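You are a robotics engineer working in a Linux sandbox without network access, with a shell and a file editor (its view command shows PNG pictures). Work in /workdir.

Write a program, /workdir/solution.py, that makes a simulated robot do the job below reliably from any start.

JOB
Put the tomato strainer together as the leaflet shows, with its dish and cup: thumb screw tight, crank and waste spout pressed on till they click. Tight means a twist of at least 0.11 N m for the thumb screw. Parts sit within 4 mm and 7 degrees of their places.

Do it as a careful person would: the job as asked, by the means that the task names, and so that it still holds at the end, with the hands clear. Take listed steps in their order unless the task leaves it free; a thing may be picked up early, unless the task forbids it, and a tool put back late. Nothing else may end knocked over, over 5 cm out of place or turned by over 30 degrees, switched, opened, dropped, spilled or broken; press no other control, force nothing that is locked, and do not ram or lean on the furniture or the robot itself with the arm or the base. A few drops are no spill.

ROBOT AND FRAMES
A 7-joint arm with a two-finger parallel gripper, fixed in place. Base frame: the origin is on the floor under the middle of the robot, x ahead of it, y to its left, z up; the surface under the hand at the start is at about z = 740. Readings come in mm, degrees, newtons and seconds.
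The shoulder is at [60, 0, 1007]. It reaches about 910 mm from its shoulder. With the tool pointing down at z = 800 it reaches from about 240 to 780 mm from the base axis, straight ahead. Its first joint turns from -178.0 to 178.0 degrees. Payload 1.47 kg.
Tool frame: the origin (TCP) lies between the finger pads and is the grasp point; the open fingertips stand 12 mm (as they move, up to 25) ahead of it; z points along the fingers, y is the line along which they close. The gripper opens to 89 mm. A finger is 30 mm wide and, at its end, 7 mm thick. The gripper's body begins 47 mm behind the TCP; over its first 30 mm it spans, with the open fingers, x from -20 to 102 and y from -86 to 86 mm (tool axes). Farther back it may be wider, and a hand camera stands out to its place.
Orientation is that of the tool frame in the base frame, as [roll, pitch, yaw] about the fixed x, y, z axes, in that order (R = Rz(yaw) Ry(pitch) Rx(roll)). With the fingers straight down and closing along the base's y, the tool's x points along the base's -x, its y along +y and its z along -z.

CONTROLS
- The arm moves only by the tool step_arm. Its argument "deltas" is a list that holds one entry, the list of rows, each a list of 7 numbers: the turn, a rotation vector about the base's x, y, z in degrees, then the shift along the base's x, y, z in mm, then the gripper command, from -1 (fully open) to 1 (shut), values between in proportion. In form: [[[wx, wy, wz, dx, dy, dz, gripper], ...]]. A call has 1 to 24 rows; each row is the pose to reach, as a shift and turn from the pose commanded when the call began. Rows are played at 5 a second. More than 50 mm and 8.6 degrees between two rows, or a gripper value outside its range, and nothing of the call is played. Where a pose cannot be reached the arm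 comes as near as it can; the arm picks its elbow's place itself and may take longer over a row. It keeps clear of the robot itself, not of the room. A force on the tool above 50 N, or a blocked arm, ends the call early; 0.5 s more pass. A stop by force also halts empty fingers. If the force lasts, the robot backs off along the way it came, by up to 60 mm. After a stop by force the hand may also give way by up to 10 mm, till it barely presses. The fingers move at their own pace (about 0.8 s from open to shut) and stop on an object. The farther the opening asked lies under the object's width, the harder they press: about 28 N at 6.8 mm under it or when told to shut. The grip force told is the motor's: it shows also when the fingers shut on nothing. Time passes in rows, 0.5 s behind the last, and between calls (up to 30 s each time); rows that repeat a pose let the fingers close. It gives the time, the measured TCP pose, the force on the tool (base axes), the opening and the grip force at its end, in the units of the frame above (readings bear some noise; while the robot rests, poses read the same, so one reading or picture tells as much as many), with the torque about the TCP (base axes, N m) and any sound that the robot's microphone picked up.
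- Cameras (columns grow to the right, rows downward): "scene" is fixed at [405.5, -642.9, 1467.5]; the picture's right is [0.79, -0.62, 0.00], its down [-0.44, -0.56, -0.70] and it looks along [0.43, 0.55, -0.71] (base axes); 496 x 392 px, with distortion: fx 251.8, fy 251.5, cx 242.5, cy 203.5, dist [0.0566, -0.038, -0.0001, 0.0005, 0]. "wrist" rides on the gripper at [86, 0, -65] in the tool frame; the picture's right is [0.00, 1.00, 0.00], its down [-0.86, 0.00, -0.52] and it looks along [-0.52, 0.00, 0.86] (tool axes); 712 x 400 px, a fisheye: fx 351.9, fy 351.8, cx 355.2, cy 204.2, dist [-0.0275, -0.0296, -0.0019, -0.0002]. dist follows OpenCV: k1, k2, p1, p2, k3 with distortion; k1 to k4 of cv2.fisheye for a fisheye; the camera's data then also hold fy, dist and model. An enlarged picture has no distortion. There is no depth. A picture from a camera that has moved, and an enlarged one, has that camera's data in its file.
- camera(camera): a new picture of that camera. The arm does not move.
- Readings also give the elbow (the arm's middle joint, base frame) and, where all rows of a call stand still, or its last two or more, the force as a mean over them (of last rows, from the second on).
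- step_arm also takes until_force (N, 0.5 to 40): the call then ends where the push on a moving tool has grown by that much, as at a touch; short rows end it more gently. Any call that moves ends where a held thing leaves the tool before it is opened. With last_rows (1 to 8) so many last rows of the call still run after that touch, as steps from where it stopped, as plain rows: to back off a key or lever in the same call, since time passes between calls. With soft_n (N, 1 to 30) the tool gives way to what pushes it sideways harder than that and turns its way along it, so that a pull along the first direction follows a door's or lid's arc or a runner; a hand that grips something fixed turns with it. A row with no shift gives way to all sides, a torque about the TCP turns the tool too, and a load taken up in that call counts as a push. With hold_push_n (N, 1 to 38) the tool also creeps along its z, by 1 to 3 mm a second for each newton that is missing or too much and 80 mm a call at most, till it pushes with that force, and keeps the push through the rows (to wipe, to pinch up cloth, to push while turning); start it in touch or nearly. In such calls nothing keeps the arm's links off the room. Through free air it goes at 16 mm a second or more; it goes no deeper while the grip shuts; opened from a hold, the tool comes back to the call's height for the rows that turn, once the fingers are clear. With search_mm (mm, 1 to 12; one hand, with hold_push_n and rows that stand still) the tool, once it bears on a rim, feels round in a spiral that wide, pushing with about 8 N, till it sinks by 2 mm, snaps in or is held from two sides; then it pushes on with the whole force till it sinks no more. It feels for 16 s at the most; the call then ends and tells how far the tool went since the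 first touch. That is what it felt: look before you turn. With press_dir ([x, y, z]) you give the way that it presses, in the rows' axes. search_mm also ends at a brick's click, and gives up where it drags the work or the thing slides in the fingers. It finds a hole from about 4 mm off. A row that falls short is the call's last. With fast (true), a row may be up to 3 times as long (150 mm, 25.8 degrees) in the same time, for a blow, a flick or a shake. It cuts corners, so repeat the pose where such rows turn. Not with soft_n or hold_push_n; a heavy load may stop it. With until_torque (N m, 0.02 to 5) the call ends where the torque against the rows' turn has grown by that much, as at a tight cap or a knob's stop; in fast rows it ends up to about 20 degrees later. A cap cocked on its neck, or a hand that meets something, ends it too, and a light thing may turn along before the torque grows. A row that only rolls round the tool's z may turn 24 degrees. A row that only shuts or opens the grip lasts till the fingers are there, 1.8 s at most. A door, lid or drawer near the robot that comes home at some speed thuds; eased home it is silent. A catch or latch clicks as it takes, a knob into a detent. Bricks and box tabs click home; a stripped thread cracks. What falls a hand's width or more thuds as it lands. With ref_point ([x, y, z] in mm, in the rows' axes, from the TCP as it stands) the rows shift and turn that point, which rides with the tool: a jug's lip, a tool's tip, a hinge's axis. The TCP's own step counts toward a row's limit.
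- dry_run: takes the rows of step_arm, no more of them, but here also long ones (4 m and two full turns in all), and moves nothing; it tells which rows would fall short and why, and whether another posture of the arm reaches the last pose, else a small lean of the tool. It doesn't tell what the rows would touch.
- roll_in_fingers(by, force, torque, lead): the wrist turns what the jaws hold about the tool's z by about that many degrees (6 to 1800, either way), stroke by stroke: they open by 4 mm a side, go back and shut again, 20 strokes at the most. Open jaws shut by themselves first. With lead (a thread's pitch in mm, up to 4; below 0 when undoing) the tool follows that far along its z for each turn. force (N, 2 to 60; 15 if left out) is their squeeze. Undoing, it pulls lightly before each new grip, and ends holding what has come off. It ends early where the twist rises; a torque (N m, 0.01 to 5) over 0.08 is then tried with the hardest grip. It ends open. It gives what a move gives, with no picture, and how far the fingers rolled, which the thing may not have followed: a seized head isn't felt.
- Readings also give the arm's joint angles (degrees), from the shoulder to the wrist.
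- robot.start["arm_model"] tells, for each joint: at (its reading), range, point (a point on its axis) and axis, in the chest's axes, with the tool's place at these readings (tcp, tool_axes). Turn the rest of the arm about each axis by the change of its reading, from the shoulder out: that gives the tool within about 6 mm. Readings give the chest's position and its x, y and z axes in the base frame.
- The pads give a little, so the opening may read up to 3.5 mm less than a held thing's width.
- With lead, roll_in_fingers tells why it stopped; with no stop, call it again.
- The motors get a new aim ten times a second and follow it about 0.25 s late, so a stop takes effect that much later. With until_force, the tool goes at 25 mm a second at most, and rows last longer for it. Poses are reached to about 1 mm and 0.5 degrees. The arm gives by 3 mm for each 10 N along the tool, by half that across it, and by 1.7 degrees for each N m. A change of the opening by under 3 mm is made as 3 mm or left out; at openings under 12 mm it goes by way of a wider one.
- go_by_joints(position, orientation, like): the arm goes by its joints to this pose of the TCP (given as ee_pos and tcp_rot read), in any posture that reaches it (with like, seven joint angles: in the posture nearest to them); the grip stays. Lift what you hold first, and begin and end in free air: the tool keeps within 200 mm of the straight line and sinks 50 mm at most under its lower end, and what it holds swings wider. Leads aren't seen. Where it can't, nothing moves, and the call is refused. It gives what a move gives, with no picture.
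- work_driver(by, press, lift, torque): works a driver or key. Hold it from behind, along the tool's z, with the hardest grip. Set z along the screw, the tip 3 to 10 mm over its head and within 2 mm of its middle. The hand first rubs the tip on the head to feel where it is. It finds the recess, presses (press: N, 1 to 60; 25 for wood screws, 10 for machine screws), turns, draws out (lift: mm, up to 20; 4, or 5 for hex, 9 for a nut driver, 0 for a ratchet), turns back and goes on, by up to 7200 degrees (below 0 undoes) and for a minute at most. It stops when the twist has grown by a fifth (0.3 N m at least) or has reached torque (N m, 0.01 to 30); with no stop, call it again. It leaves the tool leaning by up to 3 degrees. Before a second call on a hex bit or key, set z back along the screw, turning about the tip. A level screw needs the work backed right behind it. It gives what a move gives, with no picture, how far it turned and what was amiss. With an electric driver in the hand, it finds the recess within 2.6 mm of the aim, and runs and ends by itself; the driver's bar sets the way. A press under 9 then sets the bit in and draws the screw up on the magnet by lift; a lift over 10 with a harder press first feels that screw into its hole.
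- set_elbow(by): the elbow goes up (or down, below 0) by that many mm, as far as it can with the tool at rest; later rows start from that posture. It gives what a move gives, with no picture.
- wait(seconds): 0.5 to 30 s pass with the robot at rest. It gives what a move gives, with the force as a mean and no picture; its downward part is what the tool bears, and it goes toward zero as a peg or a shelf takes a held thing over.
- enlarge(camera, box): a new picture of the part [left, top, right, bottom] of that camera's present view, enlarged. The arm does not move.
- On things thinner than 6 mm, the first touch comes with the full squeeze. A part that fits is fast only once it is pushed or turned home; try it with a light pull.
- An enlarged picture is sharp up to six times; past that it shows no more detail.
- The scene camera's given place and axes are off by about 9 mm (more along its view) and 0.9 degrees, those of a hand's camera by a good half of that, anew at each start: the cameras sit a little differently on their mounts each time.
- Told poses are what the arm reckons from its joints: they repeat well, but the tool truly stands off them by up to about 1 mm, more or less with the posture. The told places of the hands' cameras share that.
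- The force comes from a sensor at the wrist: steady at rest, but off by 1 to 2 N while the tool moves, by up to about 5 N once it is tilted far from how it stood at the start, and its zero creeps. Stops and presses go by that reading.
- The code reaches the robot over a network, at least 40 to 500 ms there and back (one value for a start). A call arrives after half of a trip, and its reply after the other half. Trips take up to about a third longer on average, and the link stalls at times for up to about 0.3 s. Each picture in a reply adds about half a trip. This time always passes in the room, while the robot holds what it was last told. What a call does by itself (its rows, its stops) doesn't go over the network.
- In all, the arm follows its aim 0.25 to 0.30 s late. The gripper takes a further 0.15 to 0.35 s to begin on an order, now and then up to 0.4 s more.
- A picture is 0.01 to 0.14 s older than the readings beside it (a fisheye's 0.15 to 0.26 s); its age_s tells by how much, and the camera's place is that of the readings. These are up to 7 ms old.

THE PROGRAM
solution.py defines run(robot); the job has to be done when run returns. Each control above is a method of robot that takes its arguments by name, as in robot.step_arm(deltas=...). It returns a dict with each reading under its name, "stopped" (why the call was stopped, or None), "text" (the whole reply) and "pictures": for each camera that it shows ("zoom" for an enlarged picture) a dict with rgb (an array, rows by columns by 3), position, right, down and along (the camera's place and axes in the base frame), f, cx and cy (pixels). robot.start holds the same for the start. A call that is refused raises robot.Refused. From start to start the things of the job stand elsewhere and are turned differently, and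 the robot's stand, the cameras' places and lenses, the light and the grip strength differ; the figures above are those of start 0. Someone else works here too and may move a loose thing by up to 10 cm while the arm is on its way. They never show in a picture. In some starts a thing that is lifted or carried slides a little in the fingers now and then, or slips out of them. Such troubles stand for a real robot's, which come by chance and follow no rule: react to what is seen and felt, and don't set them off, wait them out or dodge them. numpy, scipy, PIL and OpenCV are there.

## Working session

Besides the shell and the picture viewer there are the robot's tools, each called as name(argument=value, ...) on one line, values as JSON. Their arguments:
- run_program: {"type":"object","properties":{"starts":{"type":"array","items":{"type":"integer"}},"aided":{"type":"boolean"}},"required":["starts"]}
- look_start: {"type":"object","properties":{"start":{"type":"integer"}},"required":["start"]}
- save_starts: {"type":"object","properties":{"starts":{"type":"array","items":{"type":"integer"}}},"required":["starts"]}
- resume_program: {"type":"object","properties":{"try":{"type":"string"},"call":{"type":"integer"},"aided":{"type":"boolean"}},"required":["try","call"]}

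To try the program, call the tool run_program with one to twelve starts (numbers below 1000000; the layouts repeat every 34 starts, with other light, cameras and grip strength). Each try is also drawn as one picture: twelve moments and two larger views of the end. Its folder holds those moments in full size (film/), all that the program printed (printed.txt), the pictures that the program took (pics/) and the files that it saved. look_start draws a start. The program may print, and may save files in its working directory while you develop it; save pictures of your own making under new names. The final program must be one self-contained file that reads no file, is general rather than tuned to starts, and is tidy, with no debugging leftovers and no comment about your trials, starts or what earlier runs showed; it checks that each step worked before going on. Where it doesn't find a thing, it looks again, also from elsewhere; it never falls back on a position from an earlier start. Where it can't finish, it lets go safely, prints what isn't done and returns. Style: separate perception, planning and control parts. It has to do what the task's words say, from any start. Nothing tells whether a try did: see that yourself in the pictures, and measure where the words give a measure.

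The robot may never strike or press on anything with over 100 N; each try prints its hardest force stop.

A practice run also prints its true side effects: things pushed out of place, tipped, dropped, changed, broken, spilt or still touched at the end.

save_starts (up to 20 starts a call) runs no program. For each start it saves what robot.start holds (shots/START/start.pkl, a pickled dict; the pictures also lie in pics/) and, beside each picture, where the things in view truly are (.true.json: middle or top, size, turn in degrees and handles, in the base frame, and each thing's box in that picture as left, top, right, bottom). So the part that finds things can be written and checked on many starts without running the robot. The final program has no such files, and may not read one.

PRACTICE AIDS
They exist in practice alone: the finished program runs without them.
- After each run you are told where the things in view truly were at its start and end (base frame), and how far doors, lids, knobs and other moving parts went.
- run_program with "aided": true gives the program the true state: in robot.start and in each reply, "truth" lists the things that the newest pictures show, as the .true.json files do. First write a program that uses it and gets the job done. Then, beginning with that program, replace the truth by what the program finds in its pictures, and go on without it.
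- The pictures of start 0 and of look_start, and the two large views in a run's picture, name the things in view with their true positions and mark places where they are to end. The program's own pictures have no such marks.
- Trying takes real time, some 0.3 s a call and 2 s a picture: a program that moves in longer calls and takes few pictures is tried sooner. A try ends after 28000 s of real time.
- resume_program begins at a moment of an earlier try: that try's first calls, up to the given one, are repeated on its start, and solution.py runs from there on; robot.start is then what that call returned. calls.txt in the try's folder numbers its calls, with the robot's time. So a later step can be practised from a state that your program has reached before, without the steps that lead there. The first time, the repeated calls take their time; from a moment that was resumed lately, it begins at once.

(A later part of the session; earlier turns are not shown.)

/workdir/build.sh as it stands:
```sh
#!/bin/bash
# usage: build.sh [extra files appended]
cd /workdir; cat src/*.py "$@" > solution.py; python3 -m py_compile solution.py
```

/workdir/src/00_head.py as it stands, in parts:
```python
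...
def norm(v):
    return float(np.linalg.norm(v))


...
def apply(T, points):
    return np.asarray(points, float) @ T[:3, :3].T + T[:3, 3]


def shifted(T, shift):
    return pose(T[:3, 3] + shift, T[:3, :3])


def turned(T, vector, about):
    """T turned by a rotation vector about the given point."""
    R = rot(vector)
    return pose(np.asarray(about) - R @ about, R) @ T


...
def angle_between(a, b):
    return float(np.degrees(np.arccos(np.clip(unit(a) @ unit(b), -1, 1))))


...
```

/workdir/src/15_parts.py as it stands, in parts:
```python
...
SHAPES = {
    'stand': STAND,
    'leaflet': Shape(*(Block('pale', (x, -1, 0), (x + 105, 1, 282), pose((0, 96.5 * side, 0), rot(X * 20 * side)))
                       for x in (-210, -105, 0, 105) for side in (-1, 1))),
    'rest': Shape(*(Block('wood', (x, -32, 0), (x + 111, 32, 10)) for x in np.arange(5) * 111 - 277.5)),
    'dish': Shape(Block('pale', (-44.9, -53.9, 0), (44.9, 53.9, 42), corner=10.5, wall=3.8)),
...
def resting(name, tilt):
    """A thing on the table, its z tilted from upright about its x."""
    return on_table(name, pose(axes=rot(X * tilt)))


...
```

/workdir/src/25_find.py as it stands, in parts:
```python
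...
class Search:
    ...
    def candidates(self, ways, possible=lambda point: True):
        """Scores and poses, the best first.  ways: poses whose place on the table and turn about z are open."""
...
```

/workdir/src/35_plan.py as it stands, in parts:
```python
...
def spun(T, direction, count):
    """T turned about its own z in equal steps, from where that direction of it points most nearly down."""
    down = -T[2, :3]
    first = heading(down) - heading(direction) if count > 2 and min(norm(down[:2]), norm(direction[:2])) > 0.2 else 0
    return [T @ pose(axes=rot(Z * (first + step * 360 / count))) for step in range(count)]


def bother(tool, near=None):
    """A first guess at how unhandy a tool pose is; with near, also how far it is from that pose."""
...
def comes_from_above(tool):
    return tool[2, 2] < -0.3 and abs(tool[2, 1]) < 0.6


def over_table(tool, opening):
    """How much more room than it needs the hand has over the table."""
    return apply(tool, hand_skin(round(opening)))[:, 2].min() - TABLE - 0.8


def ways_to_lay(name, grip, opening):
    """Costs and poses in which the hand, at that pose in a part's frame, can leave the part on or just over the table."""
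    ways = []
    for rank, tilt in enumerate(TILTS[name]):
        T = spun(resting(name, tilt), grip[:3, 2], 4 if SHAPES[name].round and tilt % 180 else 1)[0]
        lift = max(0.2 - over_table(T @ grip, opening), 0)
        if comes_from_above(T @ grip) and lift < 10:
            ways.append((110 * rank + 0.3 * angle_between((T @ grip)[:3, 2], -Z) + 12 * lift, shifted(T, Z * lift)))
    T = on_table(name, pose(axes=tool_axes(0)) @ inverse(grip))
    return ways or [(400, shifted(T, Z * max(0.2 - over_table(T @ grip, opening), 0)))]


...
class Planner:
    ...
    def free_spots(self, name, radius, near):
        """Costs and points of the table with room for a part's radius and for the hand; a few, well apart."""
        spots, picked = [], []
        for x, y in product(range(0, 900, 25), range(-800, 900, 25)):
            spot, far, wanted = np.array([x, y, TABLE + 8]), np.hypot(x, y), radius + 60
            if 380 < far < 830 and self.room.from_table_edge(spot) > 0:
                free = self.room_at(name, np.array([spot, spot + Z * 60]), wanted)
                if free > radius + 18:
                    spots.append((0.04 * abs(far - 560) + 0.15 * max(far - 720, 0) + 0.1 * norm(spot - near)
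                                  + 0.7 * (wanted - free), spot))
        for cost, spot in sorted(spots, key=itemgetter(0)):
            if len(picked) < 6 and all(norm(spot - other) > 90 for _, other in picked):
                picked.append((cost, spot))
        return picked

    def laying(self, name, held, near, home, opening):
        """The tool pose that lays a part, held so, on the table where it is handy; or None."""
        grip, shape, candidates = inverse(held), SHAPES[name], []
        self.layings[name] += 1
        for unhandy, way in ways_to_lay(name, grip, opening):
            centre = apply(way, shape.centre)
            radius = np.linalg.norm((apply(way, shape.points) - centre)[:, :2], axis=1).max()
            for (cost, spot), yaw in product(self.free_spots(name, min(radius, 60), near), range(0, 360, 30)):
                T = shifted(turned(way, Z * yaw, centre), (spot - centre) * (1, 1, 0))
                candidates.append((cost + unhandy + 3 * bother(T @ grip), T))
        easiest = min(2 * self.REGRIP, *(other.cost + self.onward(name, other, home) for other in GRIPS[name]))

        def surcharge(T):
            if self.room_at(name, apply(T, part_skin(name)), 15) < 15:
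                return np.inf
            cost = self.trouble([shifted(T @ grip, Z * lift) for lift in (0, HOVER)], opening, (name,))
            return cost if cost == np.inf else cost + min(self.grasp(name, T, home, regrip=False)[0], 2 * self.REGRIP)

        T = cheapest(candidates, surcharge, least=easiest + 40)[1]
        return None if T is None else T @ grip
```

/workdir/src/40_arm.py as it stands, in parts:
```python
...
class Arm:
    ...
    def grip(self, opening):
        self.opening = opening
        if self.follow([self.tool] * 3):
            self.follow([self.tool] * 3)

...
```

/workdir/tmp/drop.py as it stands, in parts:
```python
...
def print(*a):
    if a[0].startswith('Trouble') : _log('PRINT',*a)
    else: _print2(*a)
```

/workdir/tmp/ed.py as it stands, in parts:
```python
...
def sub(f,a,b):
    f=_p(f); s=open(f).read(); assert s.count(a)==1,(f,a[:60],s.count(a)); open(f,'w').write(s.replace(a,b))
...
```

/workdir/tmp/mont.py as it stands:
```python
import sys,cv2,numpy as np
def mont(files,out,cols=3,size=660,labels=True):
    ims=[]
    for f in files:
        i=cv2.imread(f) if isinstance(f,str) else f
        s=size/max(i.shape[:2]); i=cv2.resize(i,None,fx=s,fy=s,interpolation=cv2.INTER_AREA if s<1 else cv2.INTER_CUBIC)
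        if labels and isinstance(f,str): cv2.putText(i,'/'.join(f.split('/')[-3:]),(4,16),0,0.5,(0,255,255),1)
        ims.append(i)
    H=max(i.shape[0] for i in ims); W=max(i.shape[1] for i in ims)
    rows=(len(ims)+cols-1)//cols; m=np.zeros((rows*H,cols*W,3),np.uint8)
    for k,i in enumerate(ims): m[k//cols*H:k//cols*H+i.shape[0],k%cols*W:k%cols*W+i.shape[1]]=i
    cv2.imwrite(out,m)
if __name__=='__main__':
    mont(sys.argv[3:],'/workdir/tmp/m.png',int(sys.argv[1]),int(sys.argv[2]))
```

```bash
cd /workdir && ls runs | tr '\n' ' '; cat runs/02[89]_start5/printed.txt | head -40; cat tmp/ed.py; cat tmp/devlog.py; cat tmp/drop.py
```

```text
002_start0 003_start0 004_start0 005_start0 006_start0 007_start0 008_start0 009_start0 009_start1 009_start2 009_start3 009_start4 009_start5 009_start6 009_start7 009_start8 009_start9 010_start0 011_start0 011_start2 011_start3 011_start7 012_start0 013_start0 014_start0 015_start0 016_start0 017_start1 017_start4 018_start1 018_start4 019_start4 020_start1 020_start2 020_start4 020_start7 021_start1 021_start2 021_start7 022_start0 022_start1 022_start2 022_start3 022_start7 023_start2 023_start3 023_start4 023_start5 023_start6 023_start7 023_start8 023_start9 024_start3 025_start10 025_start11 025_start12 025_start3 025_start5 025_start8 026_start3 027_start3 028_start11 028_start12 028_start3 028_start5 029_start13 029_start14 029_start15 029_start16 029_start17 029_start18 029_start19 029_start5 030_start0 031_start0 031_start1 031_start2 031_start4 031_start6 031_start7 032_start4 033_start4 034_start4 035_start4 036_start4 Trying again: no pose of the hand is in reach and clear.
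Trying again: no pose of the hand is in reach and clear.
Trying again: no pose of the hand is in reach and clear.
Trying again: no pose of the hand is in reach and clear.
Trying again: no pose of the hand is in reach and clear.
Trying again: no pose of the hand is in reach and clear.
Trying again: no pose of the hand is in reach and clear.
Trying again: no pose of the hand is in reach and clear.
Stopped: no pose of the hand is in reach and clear.
Not done: screw, bushing, crank, spout, hopper, plunger.
Trying again: the screw is not where it was.
Trying again: the screw is not where it was.
Trying again: the screw is not where it was.
Trying again: the screw is not where it was.
Not done: screw, bushing, crank, spout, hopper, plunger.
def _p(f): return '/workdir/'+('src/' if f[0].isdigit() else '')+f+('' if '.' in f else '.py')
def sub(f,a,b):
    f=_p(f); s=open(f).read(); assert s.count(a)==1,(f,a[:60],s.count(a)); open(f,'w').write(s.replace(a,b))
def between(f,a,b,new):
    f=_p(f); s=open(f).read(); i=s.index(a); j=s.index(b,i+1) if b else len(s); open(f,'w').write(s[:i]+new+s[j:])


# ---------------------------------------------------------------- dev logging
import pickle as _pk, time as _tm, traceback as _tb, os as _os
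np.set_printoptions(precision=1, suppress=True, linewidth=200)
RESUME = globals().get('RESUME'); STOP_AFTER = globals().get('STOP_AFTER'); ONLY = globals().get('ONLY')
_NM={'pulp dish':'dish','skins cup':'cup','strainer auger':'auger','strainer screen':'screen','shaft bushing':'bushing','strainer hopper':'hopper','strainer plunger':'plunger','thumb screw':'screw','strainer crank':'crank','waste spout':'spout','drying rest':'rest','peg block':'block'}
class _D: calls=0; clock=0.0; truth={}; n=0; job=None; t0=_tm.process_time()
def _six(T): return np.r_[T[:3,3],rotvec(T[:3,:3])]
def _desc(T):
    if T is None: return 'None'
    l,f=lean_and_facing(T); return f'{T[:3,3].round()} lean {norm(l):.0f}>{heading(T[:3,2]):.0f} face {f:.0f}'
_LOG=open('log.txt','w'); _print=print
def _log(*a): _print(f'[{_D.calls} {_D.clock:.0f}s]',*a,file=_LOG,flush=True)
def print(*a):
    _log('PRINT',*a)
    if 'is in its place' not in a[0]: _print(a[0][:60] if 'Traceback' not in a[0] else a[0][-400:])
class _Robot:
    def __init__(s,r): s.r=r; s.start=r.start; s.Refused=r.Refused
    def __getattr__(s,name):
        def call(**k):
            try: rep=getattr(s.r,name)(**k)
            except s.r.Refused as e:
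                _log('REFUSED',name,str(e)[:60],np.array(k.get('position',[])).round(),np.array(k.get('like',[])).round(),'from',_D.job.arm.tool[:3,3].round(),_D.job.arm.joints.round()); raise
            _D.calls+=1; _D.clock=rep.get('clock',_D.clock)
            h=[l for l in rep['text'].splitlines() if 'heard' in l]
            if rep.get('stopped') or h: _log('  ',name,str(rep.get('stopped')).replace('the force on the tool changed by as much as was asked; the commanded pose','force')[:(25 if 'as was asked;' in str(rep.get('stopped')) else 150)],h,'F',np.array(rep.get('ft_force',[0]*3)),'gap',rep.get('finger_gap'))
            tr=rep.get('truth') or []
            if rep.get('pictures'):
                for t in (tr.get('things',[]) if isinstance(tr,dict) else tr):
                    n=_NM.get(t['name'],t['name']); old=_D.truth.get(n); _D.truth[n]=t
                    if old and n!=getattr(_D,'cur',None) and norm(np.array(old['centre'])-t['centre'])>4: _log('   TRUTH moved',n,old['centre'],'->',t['centre'],t['yaw'],t['tilt'])
            return rep
        return call
def _overlay(v,items,size=480):
    im=v.rgb[:,:,::-1].copy(); s=size/max(v.size); im=cv2.resize(im,None,fx=s,fy=s,interpolation=cv2.INTER_AREA)
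    for sh,T in items:
        p,_=sh.edges(T,v.eye,7/v.scale_at(apply(T,sh.centre)))
        for c,pl in v.covers:
            if c is not sh and type(sh) is Shape or c is v.covers[0][0]: p=p[~c.hides(pl,p,v.eye)]
        u=v.project(p)
        for q in (u[v.holds(u)]+0.5)*s-0.5: cv2.circle(im,(int(q[0]*16),int(q[1]*16)),10,(255,0,255),-1,cv2.LINE_AA,4)
    return im
def _save(tag,v,items,size=480):
    cv2.imwrite(f'o{_D.calls:04d}_{tag}.jpg',_overlay(v,items,size),[cv2.IMWRITE_JPEG_QUALITY,88])
def _dump(tag,*x): _pk.dump(x,open(f'd{_D.calls:04d}_{tag}.pkl','wb'))
def _slim(v):
    import copy; w=copy.copy(v); w.__dict__={k:x for k,x in v.__dict__.items() if k not in('lab','colours','rgb','covers')}
    nm={id(s):n for n,s in SHAPES.items()}
    return dict(w.__dict__,png=cv2.imencode('.png',v.rgb)[1],gap=_D.job.arm.gap,covers=[(nm[id(c)],T) for c,T in v.covers[1:]])
def _err(n,T):
    t=_D.truth.get(n); return '' if not t else f"err {apply(T,SHAPES[n].centre)-t['centre']} (true {t['centre']} {t['yaw']}/{t['tilt']})"
def _wrapf(name,post):
    f=globals()[name]
    def g(*a,**k):
        r=f(*a,**k); post(r,*a,**k); return r
    globals()[name]=g
def _wrapm(cls,name,pre=None,post=None):
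    f=getattr(cls,name)
    def g(s,*a,**k):
        if pre: pre(s,*a,**k)
        r=f(s,*a,**k)
        if post: post(r,s,*a,**k)
        return r
    g.__name__=name; setattr(cls,name,g)
def _p_lying(r,n,guess,views,free=False):
    _log(f'   lying {n} q={r[0]:.2f} moved {(r[1]-guess)[:3,3]} {turn_between(r[1],guess):.0f}deg',_err(n,r[1])); _save('lying_'+n,views[0],[(SHAPES[n],r[1])]); _dump('lying_'+n,guess,[_slim(v) for v in views],r)
def _p_held(r,n,held,view):
    gap=_D.job.arm.gap
    _log(f'   held {n} q={r[0]:.2f} gap {gap} change {_six(r[1]@inverse(held))}',_err(n,view.tool@r[1])); _save('held_'+n,view,[(SHAPES[n],view.tool@r[1])]); _dump('held_'+n,held,[_slim(view)],r)
def _p_seated(r,n,guess,views):
    _log(f'   seated {n} q={r[0]:.2f} offsets {np.array(_D.job.fitter.offsets(n,r[1]))} in stand {_six(inverse(_D.job.room.places["stand"])@r[1])[:3]}',_err(n,r[1])); _save('seated_'+n,views[0],[(SHAPES[n],r[1])]); _dump('seated_'+n,guess,[_slim(v) for v in views],r)
def _p_any(r,n,guesses,views):
    _log(f'   anyhow {n} q={r[0]:.2f} z {r[1][:3,2].round(2).tolist()}',_err(n,r[1])); _dump('any_'+n,guesses,[_slim(v) for v in views],r)
    for i,v in enumerate(views): _save(f'any{i}_'+n,v,[(SHAPES[n],r[1])])
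_wrapf('sight_anyhow',_p_any); _wrapf('sight_lying',_p_lying); _wrapf('sight_held',_p_held); _wrapf('sight_seated',_p_seated)
def _p_cal(r,seen,mount,views):
    _log('   stand',_six(r[0]),'mount',_six(inverse(mount)@r[1]).round(2).tolist(),'agree',[round(float(agreement(STAND,r[0],[v])),2) for v in views])
    for i,v in enumerate(views): _save(f'cal{i}',v,[(STAND,r[0])])
_wrapf('fit_stand_and_mount',_p_cal)
def _p_spot(r,s,names,views):
    if 'screw' in names:
        _log('   table',s.room.table[:,0].min(0),s.room.table[:,0].max(0))
        _log('   spotted',' '.join(f"{n}:"+(f"{norm(s.room.centre(n)-_D.truth[n]['centre']):.0f}" if n in _D.truth else '?') if n in s.room.places else n+':NONE' for n in names))
        for i,v in enumerate(views): _save(f'survey{i}',v,[(SHAPES[n],T) for n,T in s.room.places.items()],712)
        _dump('survey',[_slim(v) for v in views],dict(s.room.places),dict(_D.truth))
_wrapm(Scout,'spot_all',post=_p_spot)
_wrapm(Scout,'stand_from_here',post=lambda r,s,near:_log('   stand from here',apply(r@inverse(s.room.places['stand']),near)-near))
_wrapm(Scout,'search',pre=lambda s,n,last,likely:_log(' search',n,last[:3,3],len(likely)))
_wrapm(Scout,'confirm',post=lambda r,s,n,T,likely:_log('   confirm',n,T[:3,3],r))
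def _p_route(r,s,manner,strain):
    start,goal=s.stations[:2]
    if r is None: _dump('noroute',s.room.places,s.room.load,s.room.table,start,s.joints,goal,s.opening,0); _log('   NO ROUTE',manner.__name__,strain,_desc(start),'->',_desc(goal),s.least.round())
    elif s.room.load: _log('   carry',manner.__name__,' > '.join(f"{apply(T@s.room.load[1],SHAPES[s.room.load[0]].centre).round()[:2]} h{s.height(T):.0f}" for T in [start]+[l[0][-1] for l in r]))
_wrapm(Router,'way',post=_p_route)
def _p_grasp(r,s,n,place,home,near=None,regrip=True):
    if regrip: _log(f'  grasp {n} cost {r[0]:.0f}',*((f'#{GRIPS[n].index(r[1][0])}',_desc(r[1][1])) if r[1] else ()))
_wrapm(Planner,'grasp',post=_p_grasp)
_wrapm(Planner,'laying',post=lambda r,s,n,*a:_log('  laying',n,_desc(r)))
_wrapm(Fitter,'take',post=lambda r,s,n:_log('  took',n,'gap',s.arm.gap,s.arm.reading['finger_force']))
def _p_push(r,s,n,tool,lead):
    _log('  push',n,r,f'short by {(s.arm.tool-tool)[:3,3]@s.way_out(n):.1f}',_desc(tool),'F',s.arm.force,'gap',s.arm.gap,'j',s.arm.joints.round())
_wrapm(Fitter,'push_home',post=_p_push)
_wrapm(Fitter,'tighten_screw',post=lambda r,s,n:_log('  tighten',r))
_wrapm(Arm,'roll',post=lambda r,s,*a:_log('   roll',[l for l in s.reading['text'].splitlines() if 'roll' in l.lower()][:2],s.tool[:3,3]))
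_wrapm(Fitter,'hang_crank',pre=lambda s,n:_log('  hang crank',f"{angle_between(s.room.places['crank'][:3,0],-Z):.1f}"),post=lambda r,s,n:_log('  hung',r,f"{angle_between(s.room.places['crank'][:3,0],-Z):.1f}"))
def _p_persist(s,action,n,**k):
    _D.cur=n; e=s.scout.eyes
    _log('STEP',action.__name__,n,f'cpu {_tm.process_time()-_D.t0:.0f}')
    _pk.dump(dict(lens=e.lens,mount=e.mount,told=e.told_mount,tone=e.tone,table=s.room.table,places=s.room.places,load=s.room.load,grip=GRIPS[s.room.load[0]].index(s.fitter.grip) if s.room.load else None,opening=s.arm.opening,done=s.done,calls=_D.calls,truth=_D.truth),open(f's{_D.calls:04d}_{n}.state','wb'))
    if STOP_AFTER and STOP_AFTER in s.done: raise SystemExit
_wrapm(Job,'persist',pre=_p_persist)
_Job_init=Job.__init__
def _init(s,robot):
    global SEATS
    d=_pk.load(open('/workdir/runs/'+RESUME,'rb')) if RESUME else None
    if d: robot.start=dict(robot.start,pictures={'wrist':d['lens']})
    _Job_init(s,robot); _D.job=s
    if d:
        e=s.scout.eyes; e.mount,e.told_mount,e.tone=d['mount'],d['told'],d['tone']; s.room.places=d['places']; s.room.table=d['table']; s.room.load=d['load']; s.fitter.grip=d.get('grip') is not None and GRIPS[d['load'][0]][d['grip']]; s.arm.opening=d['opening']; _D.calls=d['calls']; _D.truth=d['truth']
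        s.scout.survey=lambda:None; p=s.persist
        s.persist=lambda a,n,**k: True if n in d['done'] and n not in s.done else p(a,n,**k)
Job.__init__=_init
def _traced(name):
    f=getattr(Job,name)
    def g(s):
        try: return f(s)
        except Mishap: raise
        except Exception: print('Traceback '+_tb.format_exc()[-900:]); raise
    g.__name__=name; setattr(Job,name,g)
for _n in ('work','empty_hand','withdraw'): _traced(_n)
_run=run
def run(robot):
    try: _run(_Robot(robot))
    except SystemExit: _log('stopped for dev')
    except Exception: print('Traceback '+_tb.format_exc()[-900:])
    _log(f'END cpu {_tm.process_time()-_D.t0:.0f}')
def _p_follow(r,s,poses,**k):
    if not r and poses and not is_near(s.tool,poses[-1],4,3): _log('   SHORT',_desc(poses[-1]),'got',_desc(s.tool),s.joints.round(),s.reading['text'][:160].replace('\n',' '))
_wrapm(Arm,'follow',post=_p_follow)
def _p_swing(r,s,T,j):
    if not is_near(s.tool,T,4,3) or np.abs(s.joints-j).max()>25: _log('   SWING off',_desc(T),'got',_desc(s.tool),s.joints.round(),'wanted',j.round())
_wrapm(Arm,'swing',post=_p_swing)

_wrapm(Fitter,'level_spout',post=lambda r,s,n:_log('  levelled',r,apply(inverse(s.room.places['stand']),s.room.centre('spout'))-(174,0,104.8)))

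# ---------------------------------------------------------------- dev: emulated drops
DROP=globals().get('DROP') or tuple(SEATS); DROP_SEED=globals().get('DROP_SEED',0); DROP_P=globals().get('DROP_P',1.0)
DROP_ROWS=globals().get('DROP_ROWS',(1,12))
class _X: rng=None; plan={}; rows=0; busy=False
_follow=Arm.follow
def _dfollow(s,poses,**k):
    job=_D.job; load=job.room.load
    if _X.rng is None:
        _X.rng=np.random.default_rng(int(s.robot.start['joint angles'][0]*10+s.robot.start['ee_pos'][0]*10+1e5)+DROP_SEED)
        _X.plan={n:int(_X.rng.uniform(*DROP_ROWS)) for n in DROP if _X.rng.uniform()<DROP_P}
    if load and load[0] in _X.plan and not _X.busy and s.opening<job.fitter.grip.width:
        n=load[0]
        if _X.plan[n]>len(poses): _X.plan[n]-=len(poses)
        else:
            cut=_X.plan.pop(n); _X.busy=True; op=s.opening; start=s.tool; P=poses[:min(cut+2,20)]; P=P+[P[-1]]*max(cut+3-len(P),0)
            cmd=lambda o:float(np.clip(1-2*o/FULL_OPENING,-1,1))
            rows=[[*rotvec(T[:3,:3]@start[:3,:3].T),*(T[:3,3]-start[:3,3]),cmd(op if i<cut-1 else s.gap+10)] for i,T in enumerate(P)]
            s.note(s.robot.step_arm(deltas=[np.round(rows,4).tolist()],**k)); T=s.tool@load[1]
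            _log(f'DROP {n} at {apply(T,SHAPES[n].centre).round()} h{apply(T,SHAPES[n].points)[:,2].min()-TABLE:.0f} out {job.fitter.offsets(n,T)[0]:.0f} aside {job.fitter.offsets(n,T)[1]:.0f}')
            s.rest(0.5); s.grip(op); _X.busy=False
            return 'the held thing left the tool' if not s.is_holding else _follow(s,poses[len(P):],**k)
    return _follow(s,poses,**k)
Arm.follow=_dfollow
_print2=print
def print(*a):
    if a[0].startswith('Trouble') : _log('PRINT',*a)
    else: _print2(*a)
```

```bash
cd /workdir && grep -n "STEP" runs/029_start5/log.txt; awk '/STEP.*screw/{f=1} f' runs/029_start5/log.txt | cut -c1-200 | head -70
```

```text
4:[27 55s] STEP place dish cpu 15
17:[50 110s] STEP place cup cpu 17
30:[73 158s] STEP place auger cpu 19
44:[102 233s] STEP place screen cpu 35
58:[126 287s] STEP g screw cpu 37
[126 287s] STEP g screw cpu 37
[126 287s]   grasp screw cost 170 #42 [627. 534. 769.] lean 37>77 face 77
[132 301s]    lying screw q=0.81 moved [ 0.2 -2.7 -0. ] 6deg err [ 0.4 -1.   0.4] (true [628.0, 539.0, 752.0] 173.0/90)
[132 301s]   grasp screw cost 175 #42 [628. 533. 769.] lean 37>82 face 83
[136 312s]   took screw gap 38.1 27.6
[138 314s]    held screw q=0.96 gap 38.1 change [-5.4 -0.1 -0.7 -1.2 15.5 -1.2] err [ 1.  -0.6 -0.7] (true [628.0, 538.0, 782.0] 173.0/90)
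[138 314s]   laying screw [594. 532. 774.] lean 21>0 face 89
[138 314s]    carry line [629. 537.] h29 > [634. 542.] h53 > [600. 525.] h42
[142 334s]    step_arm stopped in row 14: force  [] F [ 0.   0.6 -0.6] gap 38.1
[144 338s]   tighten False
[144 338s]   grasp screw cost 130 #4 [606. 520. 771.] lean 14>91 face 6
[150 349s]    lying screw q=0.50 moved [2.4 7.5 0.1] 3deg err [ 0.8 -0.7 -3.4] (true [602.0, 532.0, 753.0] 89.0/90)
[150 349s]    lying screw q=0.47 moved [-1.1 -0.3 -0.3] 1deg err [ 2.3 -0.7 -3.9] (true [602.0, 532.0, 753.0] 89.0/90)
[150 349s]   grasp screw cost 216 #18 [607. 531. 770.] lean 35>-3 face -3
[153 354s]    lying screw q=0.38 moved [ 0.3 -0.6  0.1] 1deg err [ 1.1 -1.  -3.3] (true [602.0, 532.0, 753.0] 89.0/90)
[153 354s]    lying screw q=0.40 moved [-0.3  0.2 -0.1] 0deg err [ 1.4 -1.  -3.6] (true [602.0, 532.0, 753.0] 89.0/90)
[153 354s] PRINT Trying again: the screw is not where it was.
[153 354s]  search screw [585.3 532.2 742.3] 0
[173 395s]    lying screw q=0.80 moved [ 0.6 -0.1  0.3] 0deg err [ 0.8 -1.3 -0.4] (true [602.0, 532.0, 753.0] 89.0/90)
[173 395s]    lying screw q=0.81 moved [-0.4 -0.1  0.3] 0deg err [ 0.8 -1.3 -0.4] (true [602.0, 532.0, 753.0] 89.0/90)
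[173 395s]    lying screw q=0.17 moved [ 0.3 -0.1  1.1] 1deg err [13.5 -1.   7.1] (true [602.0, 532.0, 753.0] 89.0/90)
[173 395s]    lying screw q=0.25 moved [-0.7  0.9  0.1] 1deg err [17.1  6.9 -3.4] (true [602.0, 532.0, 753.0] 89.0/90)
[173 395s]    lying screw q=0.72 moved [-0.4  0.5  0.2] 2deg err [ 0.6 -1.3  0. ] (true [602.0, 532.0, 753.0] 89.0/90)
[173 395s]    lying screw q=0.81 moved [-0.4 -0.1  0.3] 0deg err [ 0.8 -1.3 -0.4] (true [602.0, 532.0, 753.0] 89.0/90)
[173 395s]    anyhow screw q=0.81 z [1.0, -0.01, 0.01] err [ 0.8 -1.3 -0.4] (true [602.0, 532.0, 753.0] 89.0/90)
[173 395s]    confirm screw [583.2 530.9 752.2] True
[173 395s]   grasp screw cost 170 #40 [603. 527. 766.] lean 15>88 face 90
[179 412s]    lying screw q=0.76 moved [0.1 0.3 0.1] 0deg err [ 0.9 -1.1 -0.3] (true [602.0, 532.0, 753.0] 89.0/90)
[179 412s]   grasp screw cost 170 #40 [603. 527. 766.] lean 15>87 face 90
[183 423s]   took screw gap 38.1 27.9
[185 424s]    held screw q=0.95 gap 38.1 change [-3.2  0.3  0.9 -0.3  4.2 -2.4] err [ 0.9 -1.5 -1.7] (true [602.0, 531.0, 782.0] 90.0/90)
[185 424s]   laying screw [594. 527. 774.] lean 22>0 face 88
[185 424s]    carry line [603. 529.] h28 > [600. 525.] h42
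[188 443s]    step_arm stopped in row 15: force  [] F [ 0.3  0.3 -0.3] gap 38.1
[190 447s]   tighten False
[190 447s]   grasp screw cost 130 #4 [606. 521. 771.] lean 14>90 face 6
[195 455s]    lying screw q=0.46 moved [2.2 2.  0.4] 5deg err [ 0.5 -0.1 -3.2] (true [602.0, 526.0, 753.0] 87.0/90)
[195 455s]    lying screw q=0.45 moved [-0.9 -0.2 -0.4] 1deg err [ 1.6 -0.5 -3.9] (true [602.0, 526.0, 753.0] 87.0/90)
[195 455s] PRINT Trying again: the screw is not where it was.
[195 455s]  search screw [582.8 525.3 742.2] 0
[213 492s]    lying screw q=0.74 moved [0.6 0.2 0.7] 1deg err [ 0.8 -0.7 -0. ] (true [602.0, 526.0, 753.0] 87.0/90)
[213 492s]    lying screw q=0.74 moved [-0.7 -0.2  0.7] 1deg err [ 0.8 -0.7 -0. ] (true [602.0, 526.0, 753.0] 87.0/90)
[213 492s]    lying screw q=0.16 moved [-0.1 -0.5  0.1] 0deg err [13.1 -1.3  6.1] (true [602.0, 526.0, 753.0] 87.0/90)
[213 492s]    lying screw q=0.26 moved [-0.2  0.8 -0.2] 1deg err [17.9  6.9 -3.7] (true [602.0, 526.0, 753.0] 87.0/90)
[213 492s]    lying screw q=0.74 moved [-0.2 -0.   0.6] 1deg err [ 0.8 -0.7 -0. ] (true [602.0, 526.0, 753.0] 87.0/90)
[213 492s]    lying screw q=0.74 moved [-0.7 -0.2  0.6] 1deg err [ 0.8 -0.7 -0. ] (true [602.0, 526.0, 753.0] 87.0/90)
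[213 492s]    anyhow screw q=0.75 z [1.0, -0.05, 0.01] err [ 0.9 -0.7 -0.1] (true [602.0, 526.0, 753.0] 87.0/90)
[213 492s]    confirm screw [583.2 526.1 752.2] True
[213 492s]   grasp screw cost 166 #40 [602. 522. 766.] lean 15>84 face 87
[219 512s]    lying screw q=0.82 moved [-0.  -0.4 -1.2] 1deg err [ 0.9 -1.  -1.2] (true [602.0, 526.0, 753.0] 87.0/90)
[219 512s]   grasp screw cost 172 #42 [602. 524. 770.] lean 22>85 face 88
[223 523s]   took screw gap 38.1 28.2
[225 524s]    held screw q=0.96 gap 38.1 change [-0.1 -0.1 -0.1 -1.   2.1 -1.3] err [ 1.  -0.7 -0.6] (true [602.0, 526.0, 782.0] 87.0/89)
[225 524s]   laying screw [594. 531. 774.] lean 22>0 face 89
[225 524s]    carry line [603. 525.] h29 > [600. 525.] h42
[228 541s]    step_arm stopped in row 15: force  [] F [ 0.  -0.1 -0.2] gap 38.1
[230 546s]   tighten False
[230 546s]   grasp screw cost 130 #4 [605. 520. 771.] lean 14>90 face 6
[235 554s]    lying screw q=0.44 moved [2.8 1.8 0.2] 3deg err [ 1.   0.1 -3.3] (true [602.0, 526.0, 753.0] 90.0/90)
[235 554s]    lying screw q=0.47 moved [-0.7 -1.  -0.3] 3deg err [ 2.6 -0.2 -3.8] (true [602.0, 526.0, 753.0] 90.0/90)
[235 554s] PRINT Trying again: the screw is not where it was.
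[235 554s]  search screw [582.7 525.1 742.2] 0
[253 591s]    lying screw q=0.72 moved [-0.1 -0.1  0.4] 0deg err [ 1.2 -0.7 -0.4] (true [602.0, 526.0, 753.0] 90.0/90)
[253 591s]    lying screw q=0.72 moved [0.  0.  0.4] 0deg err [ 1.2 -0.7 -0.4] (true [602.0, 526.0, 753.0] 90.0/90)
[253 591s]    lying screw q=0.18 moved [-0.1 -0.2  0.1] 3deg err [13.5 -0.3  6.1] (true [602.0, 526.0, 753.0] 90.0/90)
[253 591s]    lying screw q=0.29 moved [0.1 1.1 0.3] 1deg err [ 3.2  0.9 -3.2] (true [602.0, 526.0, 753.0] 90.0/90)
[253 591s]    lying screw q=0.73 moved [-0.2 -0.  -0. ] 1deg err [ 1.  -0.7 -0.1] (true [602.0, 526.0, 753.0] 90.0/90)
[253 591s]    lying screw q=0.72 moved [-0.1 -0.3  0.5] 0deg err [ 1.2 -0.7 -0.4] (true [602.0, 526.0, 753.0] 90.0/90)
[253 591s]    anyhow screw q=0.73 z [1.0, -0.0, -0.02] err [ 1.  -0.7 -0.1] (true [602.0, 526.0, 753.0] 90.0/90)
[253 591s]    confirm screw [584.3 525.5 752.2] True
```

```bash
cd /workdir/tmp && export OMP_NUM_THREADS=1 && cat > e1.py <<'E'
from ed import *
sub('35_plan','''        T = spun(resting(name, tilt), grip[:3, 2], 4 if SHAPES[name].round and tilt % 180 else 1)[0]
        lift = max(0.2 - over_table(T @ grip, opening), 0)
        if comes_from_above(T @ grip) and lift < 10:
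            ways.append((110 * rank + 0.3 * angle_between((T @ grip)[:3, 2], -Z) + 12 * lift, shifted(T, Z * lift)))
''','''        spins = spun(resting(name, tilt), grip[:3, 2], 16 if SHAPES[name].round and tilt % 180 else 1)
        for T in spins[:2] + spins[15:]:
            lift = max(0.2 - over_table(T @ grip, opening), 0)
            if comes_from_above(T @ grip) and lift < 10:
                ways.append((110 * rank + 0.3 * angle_between((T @ grip)[:3, 2], -Z) + 12 * lift, shifted(T, Z * lift)))
''')
sub('35_plan','''        self.layings[name] += 1
        for unhandy, way in ways_to_lay(name, grip, opening):
            centre = apply(way, shape.centre)
            radius = np.linalg.norm((apply(way, shape.points) - centre)[:, :2], axis=1).max()
            for (cost, spot), yaw in product(self.free_spots(name, min(radius, 60), near), range(0, 360, 30)):
                T = shifted(turned(way, Z * yaw, centre), (spot - centre) * (1, 1, 0))
                candidates.append((cost + unhandy + 3 * bother(T @ grip), T))
''','''        self.layings[name] += 1
        for (unhandy, way), (cost, spot), yaw in product(
                ways_to_lay(name, grip, opening), self.free_spots(name, min(shape.radius, 60), near), range(0, 360, 30)):
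            centre = apply(way, shape.centre)
            T = shifted(turned(way, Z * yaw, centre), (spot - centre) * (1, 1, 0))
            candidates.append((cost + unhandy + 3 * bother(T @ grip), T))
''')
sub('35_plan','if len(picked) < 6 and','if len(picked) < 8 and')
E
python3 e1.py && python3 - <<'E'
from dev import *
print({n:round(s.radius) for n,s in SHAPES.items()})
E
V=1 timeout 500 python3 sim.py plain 5 2>&1 | tail -30
```

```text
{'stand': 189, 'leaflet': 267, 'rest': 279, 'dish': 69, 'cup': 38, 'auger': 113, 'screen': 60, 'screw': 22, 'bushing': 19, 'crank': 58, 'spout': 31, 'hopper': 73, 'plunger': 66, 'block': 65}
   dish line 1.5s [ 710. -254.] h30 > [691. -82.] h98 > [621. 145.] h59
   cup line 0.1s [624. -59.] h30 > [621.  57.] h65
   auger line 0.4s [477. 160.] h72 > [614.  74.] h148 > [621.  67.] h131
   screen line 0.0s [472. -54.] h66 > [621.  46.] h125
   screw line 1.8s [630. 538.] h30 > [590. 540.] h172 > [600. 525.] h40
   screw line 0.6s [600. 525.] h30 > [697. 381.] h142 > [681. 206.] h158 > [621. 206.] h128
   hopper line 0.0s [762. 419.] h30 > [625. 525.] h40
   bushing line 0.0s [482. 318.] h75 > [621. 358.] h134
   crank line 0.6s [425. 422.] h30 > [534. 344.] h155 > [654. 385.] h139
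   spout line 0.2s [ 471. -178.] h73 > [570. -94.] h77 > [621.  73.] h132
   hopper line 0.9s [625. 525.] h30 > [646. 424.] h175 > [621. 269.] h185
   plunger line 2.0s [517. 456.] h30 > [603. 399.] h254 > [621. 269.] h253
seed 5 layout 5 done 10 32s route 13s {}
     lay screw
     lay hopper
```

```bash
cd /workdir/tmp && export OMP_NUM_THREADS=1 && cat > e1.py <<'E'
from ed import *
sub('35_plan','''        self.layings[name] += 1
        for (unhandy, way), (cost, spot), yaw in product(
                ways_to_lay(name, grip, opening), self.free_spots(name, min(shape.radius, 60), near), range(0, 360, 30)):
''','''        self.layings[name] += 1
        ways = ways_to_lay(name, grip, opening)
        radius = np.linalg.norm((shape.points - shape.centre) @ min(ways, key=itemgetter(0))[1][:2, :3].T, axis=1).max()
        for (unhandy, way), (cost, spot), yaw in product(ways, self.free_spots(name, min(radius, 60), near), range(0, 360, 30)):
''')
E
python3 e1.py; (timeout 570 python3 sim.py plain 0 1 2 3 4 5 6 7 8 9 > s1.txt 2>&1 &  timeout 570 python3 sim.py plain 11 12 13 14 15 16 17 18 19 > s2.txt 2>&1; wait); cat s1.txt s2.txt
```

```text
seed 0 layout 0 done 10 35s route 13s {}
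     lay screw
     lay plunger
seed 1 layout 1 done 10 26s route 12s {}
     lay plunger
seed 2 layout 2 done 10 19s route 10s {}
seed 3 layout 3 done 10 33s route 11s {}
     lay screw
     lay plunger
seed 4 layout 4 done 10 22s route 12s {}
seed 5 layout 5 done 10 33s route 13s {}
     lay screw
     lay hopper
seed 6 layout 6 done 10 21s route 9s {}
     lay hopper
seed 7 layout 7 done 10 30s route 11s {}
     lay screw
     lay plunger
seed 8 layout 8 done 10 30s route 12s {}
     lay screw
     lay hopper
seed 9 layout 9 done 10 26s route 12s {}
     lay hopper
seed 11 layout 11 done 10 25s route 11s {}
     lay screw
seed 12 layout 12 done 10 29s route 13s {}
     lay screw
seed 13 layout 13 done 10 32s route 13s {}
     Trouble with the screw: the plunger keeps the hand from the screw.
     lay plunger
     lay screw
seed 14 layout 14 done 10 27s route 13s {}
     lay hopper
seed 15 layout 15 done 10 32s route 12s {}
     lay screw
     lay hopper
seed 16 layout 16 done 10 28s route 11s {}
     lay plunger
     lay hopper
seed 17 layout 17 done 10 26s route 10s {}
     lay screw
seed 18 layout 18 done 10 19s route 9s {}
seed 19 layout 19 done 10 21s route 10s {}
```

```bash
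cd /workdir && rm -rf src_bak27 && cp -r src src_bak27 && ./build.sh tmp/devlog.py && cd tmp && export OMP_NUM_THREADS=1 && (nohup python3 sim.py synth $(seq 100 125) > s3.txt 2>&1 &)
```

```text
(no output)
```

run_program(starts=[5,14,15,19,0,13,16,8], aided=true)

```text
start 5: the program ran to its end; ended at 1114 s after 401 calls; force stops 1, the hardest at 50 N; side effects: none; picture: runs/037_start5/film.png
truly, at the start (base frame, mm): pulp dish middle [709.0, -252.0, 761.0], turned -30.0 degrees; skins cup middle [624.0, -59.0, 766.0], turned 152.0 degrees; strainer auger middle [477.0, 160.0, 787.0], turned -91.0 degrees; strainer screen middle [473.0, -54.0, 786.0], turned -91.0 degrees; shaft bushing middle [480.0, 318.0, 786.0], turned -91.0 degrees; strainer hopper middle [761.0, 419.0, 784.0], turned 100.0 degrees; strainer plunger middle [516.0, 456.0, 804.0], turned 168.0 degrees; thumb screw middle [628.0, 539.0, 752.0], turned 173.0 degrees; strainer crank middle [424.0, 422.0, 751.0], turned 161.0 degrees; waste spout middle [470.0, -179.0, 786.0], turned -118.0 degrees; drying rest middle [475.0, 64.0, 763.0], turned -91.0 degrees
truly, at the end (base frame, mm): pulp dish middle [621.0, 146.0, 775.0], turned -90.0 degrees; skins cup middle [619.0, 58.0, 780.0], turned -111.0 degrees; strainer screen middle [620.0, 163.0, 844.0], turned 169.0 degrees; shaft bushing middle [620.0, 311.0, 844.0], turned 93.0 degrees; strainer hopper middle [621.0, 270.0, 923.0], turned 109.0 degrees; strainer plunger middle [620.0, 270.0, 941.0], turned 126.0 degrees; thumb screw middle [620.0, 207.0, 888.0], turned -88.0 degrees; strainer crank middle [619.0, 358.0, 810.0], turned 0.0 degrees; waste spout middle [620.0, 95.0, 844.0], turned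 159.0 degrees; drying rest middle [476.0, 64.0, 763.0], turned -91.0 degrees
Trouble with the screw: the arm was stopped on its way: the 
Trouble with the plunger: the plunger slipped out of the fin
The strainer is put together.

start 14: the program ran to its end; ended at 754 s after 348 calls; force stops 0; side effects: none; picture: runs/037_start14/film.png
truly, at the start (base frame, mm): pulp dish middle [644.0, -404.0, 761.0], turned -7.0 degrees; skins cup middle [585.0, -266.0, 766.0], turned 97.0 degrees; strainer auger middle [403.0, -101.0, 787.0], turned -93.0 degrees; strainer screen middle [393.0, -314.0, 786.0], turned -93.0 degrees; shaft bushing middle [411.0, 57.0, 786.0], turned -93.0 degrees; strainer hopper middle [681.0, 171.0, 784.0], turned 97.0 degrees; strainer plunger middle [708.0, 294.0, 804.0], turned -152.0 degrees; thumb screw middle [503.0, 205.0, 752.0], turned 72.0 degrees; strainer crank middle [400.0, 194.0, 751.0], turned -163.0 degrees; waste spout middle [387.0, -439.0, 786.0], turned -119.0 degrees; peg block middle [400.0, 372.0, 752.0], turned -90.0 degrees
truly, at the end (base frame, mm): pulp dish middle [569.0, -55.0, 775.0], turned -90.0 degrees; skins cup middle [570.0, -142.0, 780.0], turned 83.0 degrees; strainer screen middle [570.0, -37.0, 844.0], turned 165.0 degrees; shaft bushing middle [570.0, 111.0, 844.0], turned 1.0 degrees; strainer hopper middle [571.0, 70.0, 923.0], turned 35.0 degrees; strainer plunger middle [570.0, 70.0, 941.0], turned 178.0 degrees; thumb screw middle [570.0, 7.0, 888.0], turned -57.0 degrees; strainer crank middle [569.0, 158.0, 810.0], turned 1.0 degrees; waste spout middle [570.0, -105.0, 844.0], turned 29.0 degrees; drying rest middle [399.0, -197.0, 763.0], turned -93.0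 degrees
The strainer is put together.

start 15: the program ran to its end; ended at 943 s after 429 calls; force stops 0; side effects: none; picture: runs/037_start15/film.png
truly, at the start (base frame, mm): pulp dish middle [611.0, -227.0, 761.0], turned 132.0 degrees; skins cup middle [550.0, -97.0, 766.0], turned 114.0 degrees; strainer auger middle [409.0, 67.0, 787.0], turned -89.0 degrees; strainer screen middle [411.0, -147.0, 786.0], turned -89.0 degrees; shaft bushing middle [407.0, 225.0, 786.0], turned -89.0 degrees; strainer hopper middle [660.0, 361.0, 784.0], turned -2.0 degrees; strainer plunger middle [434.0, 576.0, 804.0], turned 121.0 degrees; thumb screw middle [495.0, 496.0, 752.0], turned 171.0 degrees; strainer crank middle [510.0, 336.0, 751.0], turned -173.0 degrees; waste spout middle [413.0, -272.0, 786.0], turned -116.0 degrees
truly, at the end (base frame, mm): pulp dish middle [570.0, 95.0, 775.0], turned 90.0 degrees; skins cup middle [570.0, 8.0, 780.0], turned 64.0 degrees; strainer screen middle [570.0, 113.0, 844.0], turned 11.0 degrees; shaft bushing middle [570.0, 261.0, 844.0], turned 0.0 degrees; strainer hopper middle [570.0, 220.0, 923.0], turned -42.0 degrees; strainer plunger middle [571.0, 220.0, 941.0], turned 91.0 degrees; thumb screw middle [570.0, 157.0, 888.0], turned -74.0 degrees; strainer crank middle [571.0, 308.0, 810.0], turned 180.0 degrees; waste spout middle [570.0, 45.0, 844.0], turned 30.0 degrees; drying rest middle [410.0, -30.0, 763.0], turned -89.0 degrees
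Trouble with the crank: the crank is not where it was.
The strainer is put together.

start 19: the program ran to its end; ended at 1088 s after 407 calls; force stops 0; side effects: none; picture: runs/037_start19/film.png
truly, at the start (base frame, mm): pulp dish middle [635.0, -181.0, 761.0], turned 25.0 degrees; skins cup middle [675.0, 191.0, 766.0], turned -88.0 degrees; strainer auger middle [408.0, 87.0, 787.0], turned -88.0 degrees; strainer screen middle [417.0, -126.0, 786.0], turned -88.0 degrees; shaft bushing middle [402.0, 245.0, 786.0], turned -88.0 degrees; strainer hopper middle [705.0, 535.0, 784.0], turned -105.0 degrees; strainer plunger middle [544.0, 617.0, 804.0], turned 33.0 degrees; thumb screw middle [499.0, 427.0, 752.0], turned -177.0 degrees; strainer crank middle [386.0, 340.0, 751.0], turned 167.0 degrees; waste spout middle [422.0, -251.0, 786.0], turned -114.0 degrees; peg block middle [400.0, 522.0, 752.0], turned -90.0 degrees
truly, at the end (base frame, mm): pulp dish middle [570.0, 95.0, 775.0], turned -90.0 degrees; skins cup middle [570.0, 8.0, 780.0], turned 158.0 degrees; strainer screen middle [570.0, 113.0, 844.0], turned 171.0 degrees; shaft bushing middle [570.0, 261.0, 844.0], turned 0.0 degrees; strainer hopper middle [570.0, 219.0, 923.0], turned -53.0 degrees; strainer plunger middle [569.0, 219.0, 941.0], turned -112.0 degrees; thumb screw middle [570.0, 157.0, 888.0], turned -52.0 degrees; strainer crank middle [570.0, 308.0, 810.0], turned 1.0 degrees; waste spout middle [570.0, 45.0, 843.0], turned 175.0 degrees; drying rest middle [413.0, -9.0, 763.0], turned -88.0 degrees
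Trouble with the hopper: the hopper slipped out of the finge
Trouble with the plunger: the plunger slipped out of the fin
The strainer is put together.

start 0: the program ran to its end; ended at 945 s after 418 calls; force stops 0; side effects: none; picture: runs/037_start0/film.png
truly, at the start (base frame, mm): pulp dish middle [632.0, -317.0, 761.0], turned -166.0 degrees; skins cup middle [684.0, -179.0, 766.0], turned 142.0 degrees; strainer auger middle [466.0, 24.0, 787.0], turned -84.0 degrees; strainer screen middle [488.0, -188.0, 786.0], turned -84.0 degrees; shaft bushing middle [451.0, 181.0, 786.0], turned -84.0 degrees; strainer hopper middle [690.0, 402.0, 784.0], turned 4.0 degrees; strainer plunger middle [647.0, 278.0, 804.0], turned 173.0 degrees; thumb screw middle [529.0, 583.0, 752.0], turned -28.0 degrees; strainer crank middle [482.0, 343.0, 751.0], turned -173.0 degrees; waste spout middle [500.0, -313.0, 786.0], turned -111.0 degrees; drying rest middle [476.0, -72.0, 763.0], turned -84.0 degrees
truly, at the end (base frame, mm): pulp dish middle [670.0, 46.0, 775.0], turned -90.0 degrees; skins cup middle [671.0, -41.0, 780.0], turned 97.0 degrees; strainer screen middle [670.0, 63.0, 844.0], turned 19.0 degrees; shaft bushing middle [670.0, 212.0, 844.0], turned 3.0 degrees; strainer hopper middle [670.0, 170.0, 923.0], turned -63.0 degrees; strainer plunger middle [670.0, 170.0, 941.0], turned 163.0 degrees; thumb screw middle [670.0, 107.0, 888.0], turned -172.0 degrees; strainer crank middle [671.0, 258.0, 810.0], turned 178.0 degrees; waste spout middle [670.0, -5.0, 844.0], turned 2.0 degrees; drying rest middle [476.0, -72.0, 763.0], turned -84.0 degrees
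Trouble with the screw: the fingers missed the screw.
The strainer is put together.

start 13: the program ran to its end; ended at 844 s after 370 calls; force stops 0; side effects: none; picture: runs/037_start13/film.png
truly, at the start (base frame, mm): pulp dish middle [609.0, -225.0, 761.0], turned -85.0 degrees; skins cup middle [672.0, -110.0, 766.0], turned -4.0 degrees; strainer auger middle [430.0, 223.0, 787.0], turned -93.0 degrees; strainer screen middle [418.0, 10.0, 786.0], turned -93.0 degrees; shaft bushing middle [439.0, 381.0, 786.0], turned -93.0 degrees; strainer hopper middle [628.0, 544.0, 784.0], turned -115.0 degrees; strainer plunger middle [405.0, 641.0, 808.0], turned -92.0 degrees; thumb screw middle [400.0, 743.0, 752.0], turned -55.0 degrees; strainer crank middle [451.0, 476.0, 751.0], turned -159.0 degrees; waste spout middle [411.0, -114.0, 786.0], turned -120.0 degrees
truly, at the end (base frame, mm): pulp dish middle [570.0, 195.0, 775.0], turned -90.0 degrees; skins cup middle [571.0, 108.0, 780.0], turned 59.0 degrees; strainer screen middle [570.0, 213.0, 844.0], turned 133.0 degrees; shaft bushing middle [570.0, 361.0, 844.0], turned 1.0 degrees; strainer hopper middle [570.0, 320.0, 923.0], turned -117.0 degrees; strainer plunger middle [569.0, 320.0, 941.0], turned -135.0 degrees; thumb screw middle [570.0, 257.0, 888.0], turned 15.0 degrees; strainer crank middle [570.0, 408.0, 810.0], turned 2.0 degrees; waste spout middle [571.0, 145.0, 844.0], turned 13.0 degrees; drying rest middle [425.0, 127.0, 763.0], turned -93.0 degrees
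Trouble with the screw: the plunger keeps the hand from the 
The strainer is put together.

start 16: the program ran to its end; ended at 946 s after 465 calls; force stops 0; side effects: none; picture: runs/037_start16/film.png
truly, at the start (base frame, mm): pulp dish middle [616.0, -338.0, 761.0], turned 175.0 degrees; skins cup middle [508.0, -298.0, 766.0], turned 35.0 degrees; strainer auger middle [411.0, 22.0, 787.0], turned -92.0 degrees; strainer screen middle [403.0, -192.0, 786.0], turned -92.0 degrees; shaft bushing middle [417.0, 180.0, 786.0], turned -92.0 degrees; strainer hopper middle [658.0, 279.0, 784.0], turned -48.0 degrees; strainer plunger middle [524.0, 314.0, 804.0], turned 25.0 degrees; thumb screw middle [492.0, 399.0, 752.0], turned -29.0 degrees; strainer crank middle [384.0, 288.0, 751.0], turned 169.0 degrees; waste spout middle [399.0, -317.0, 786.0], turned -118.0 degrees; peg block middle [400.0, 472.0, 752.0], turned -90.0 degrees
truly, at the end (base frame, mm): pulp dish middle [571.0, 46.0, 775.0], turned 90.0 degrees; skins cup middle [570.0, -42.0, 780.0], turned -3.0 degrees; strainer screen middle [570.0, 63.0, 844.0], turned 15.0 degrees; shaft bushing middle [570.0, 212.0, 844.0], turned 90.0 degrees; strainer hopper middle [570.0, 170.0, 923.0], turned 71.0 degrees; strainer plunger middle [570.0, 171.0, 941.0], turned 82.0 degrees; thumb screw middle [570.0, 107.0, 888.0], turned -97.0 degrees; strainer crank middle [571.0, 258.0, 810.0], turned 178.0 degrees; waste spout middle [570.0, -5.0, 844.0], turned 48.0 degrees; drying rest middle [408.0, -74.0, 763.0], turned -92.0 degrees
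Trouble with the screen: the screen slipped out of the finge
Trouble with the screw: the fingers missed the screw.
Trouble with the bushing: the fingers missed the bushing.
The strainer is put together.

start 8: the program ran to its end; ended at 817 s after 374 calls; force stops 0; side effects: none; picture: runs/037_start8/film.png
truly, at the start (base frame, mm): pulp dish middle [654.0, -94.0, 761.0], turned 39.0 degrees; skins cup middle [727.0, 122.0, 766.0], turned -71.0 degrees; strainer auger middle [484.0, 165.0, 787.0], turned -88.0 degrees; strainer screen middle [491.0, -48.0, 786.0], turned -88.0 degrees; shaft bushing middle [479.0, 323.0, 786.0], turned -88.0 degrees; strainer hopper middle [762.0, 413.0, 784.0], turned 93.0 degrees; strainer plunger middle [642.0, 470.0, 804.0], turned 180.0 degrees; thumb screw middle [562.0, 648.0, 752.0], turned 144.0 degrees; strainer crank middle [466.0, 425.0, 751.0], turned 170.0 degrees; waste spout middle [496.0, -173.0, 786.0], turned -114.0 degrees
truly, at the end (base frame, mm): pulp dish middle [620.0, 145.0, 775.0], turned -90.0 degrees; skins cup middle [620.0, 57.0, 780.0], turned 4.0 degrees; strainer screen middle [620.0, 163.0, 844.0], turned 78.0 degrees; shaft bushing middle [620.0, 311.0, 844.0], turned 179.0 degrees; strainer hopper middle [621.0, 270.0, 923.0], turned 78.0 degrees; strainer plunger middle [621.0, 270.0, 941.0], turned 176.0 degrees; thumb screw middle [620.0, 207.0, 888.0], turned -136.0 degrees; strainer crank middle [620.0, 358.0, 810.0], turned 162.0 degrees; waste spout middle [621.0, 95.0, 844.0], turned 4.0 degrees; drying rest middle [488.0, 69.0, 763.0], turned -88.0 degrees
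The strainer is put together.
```

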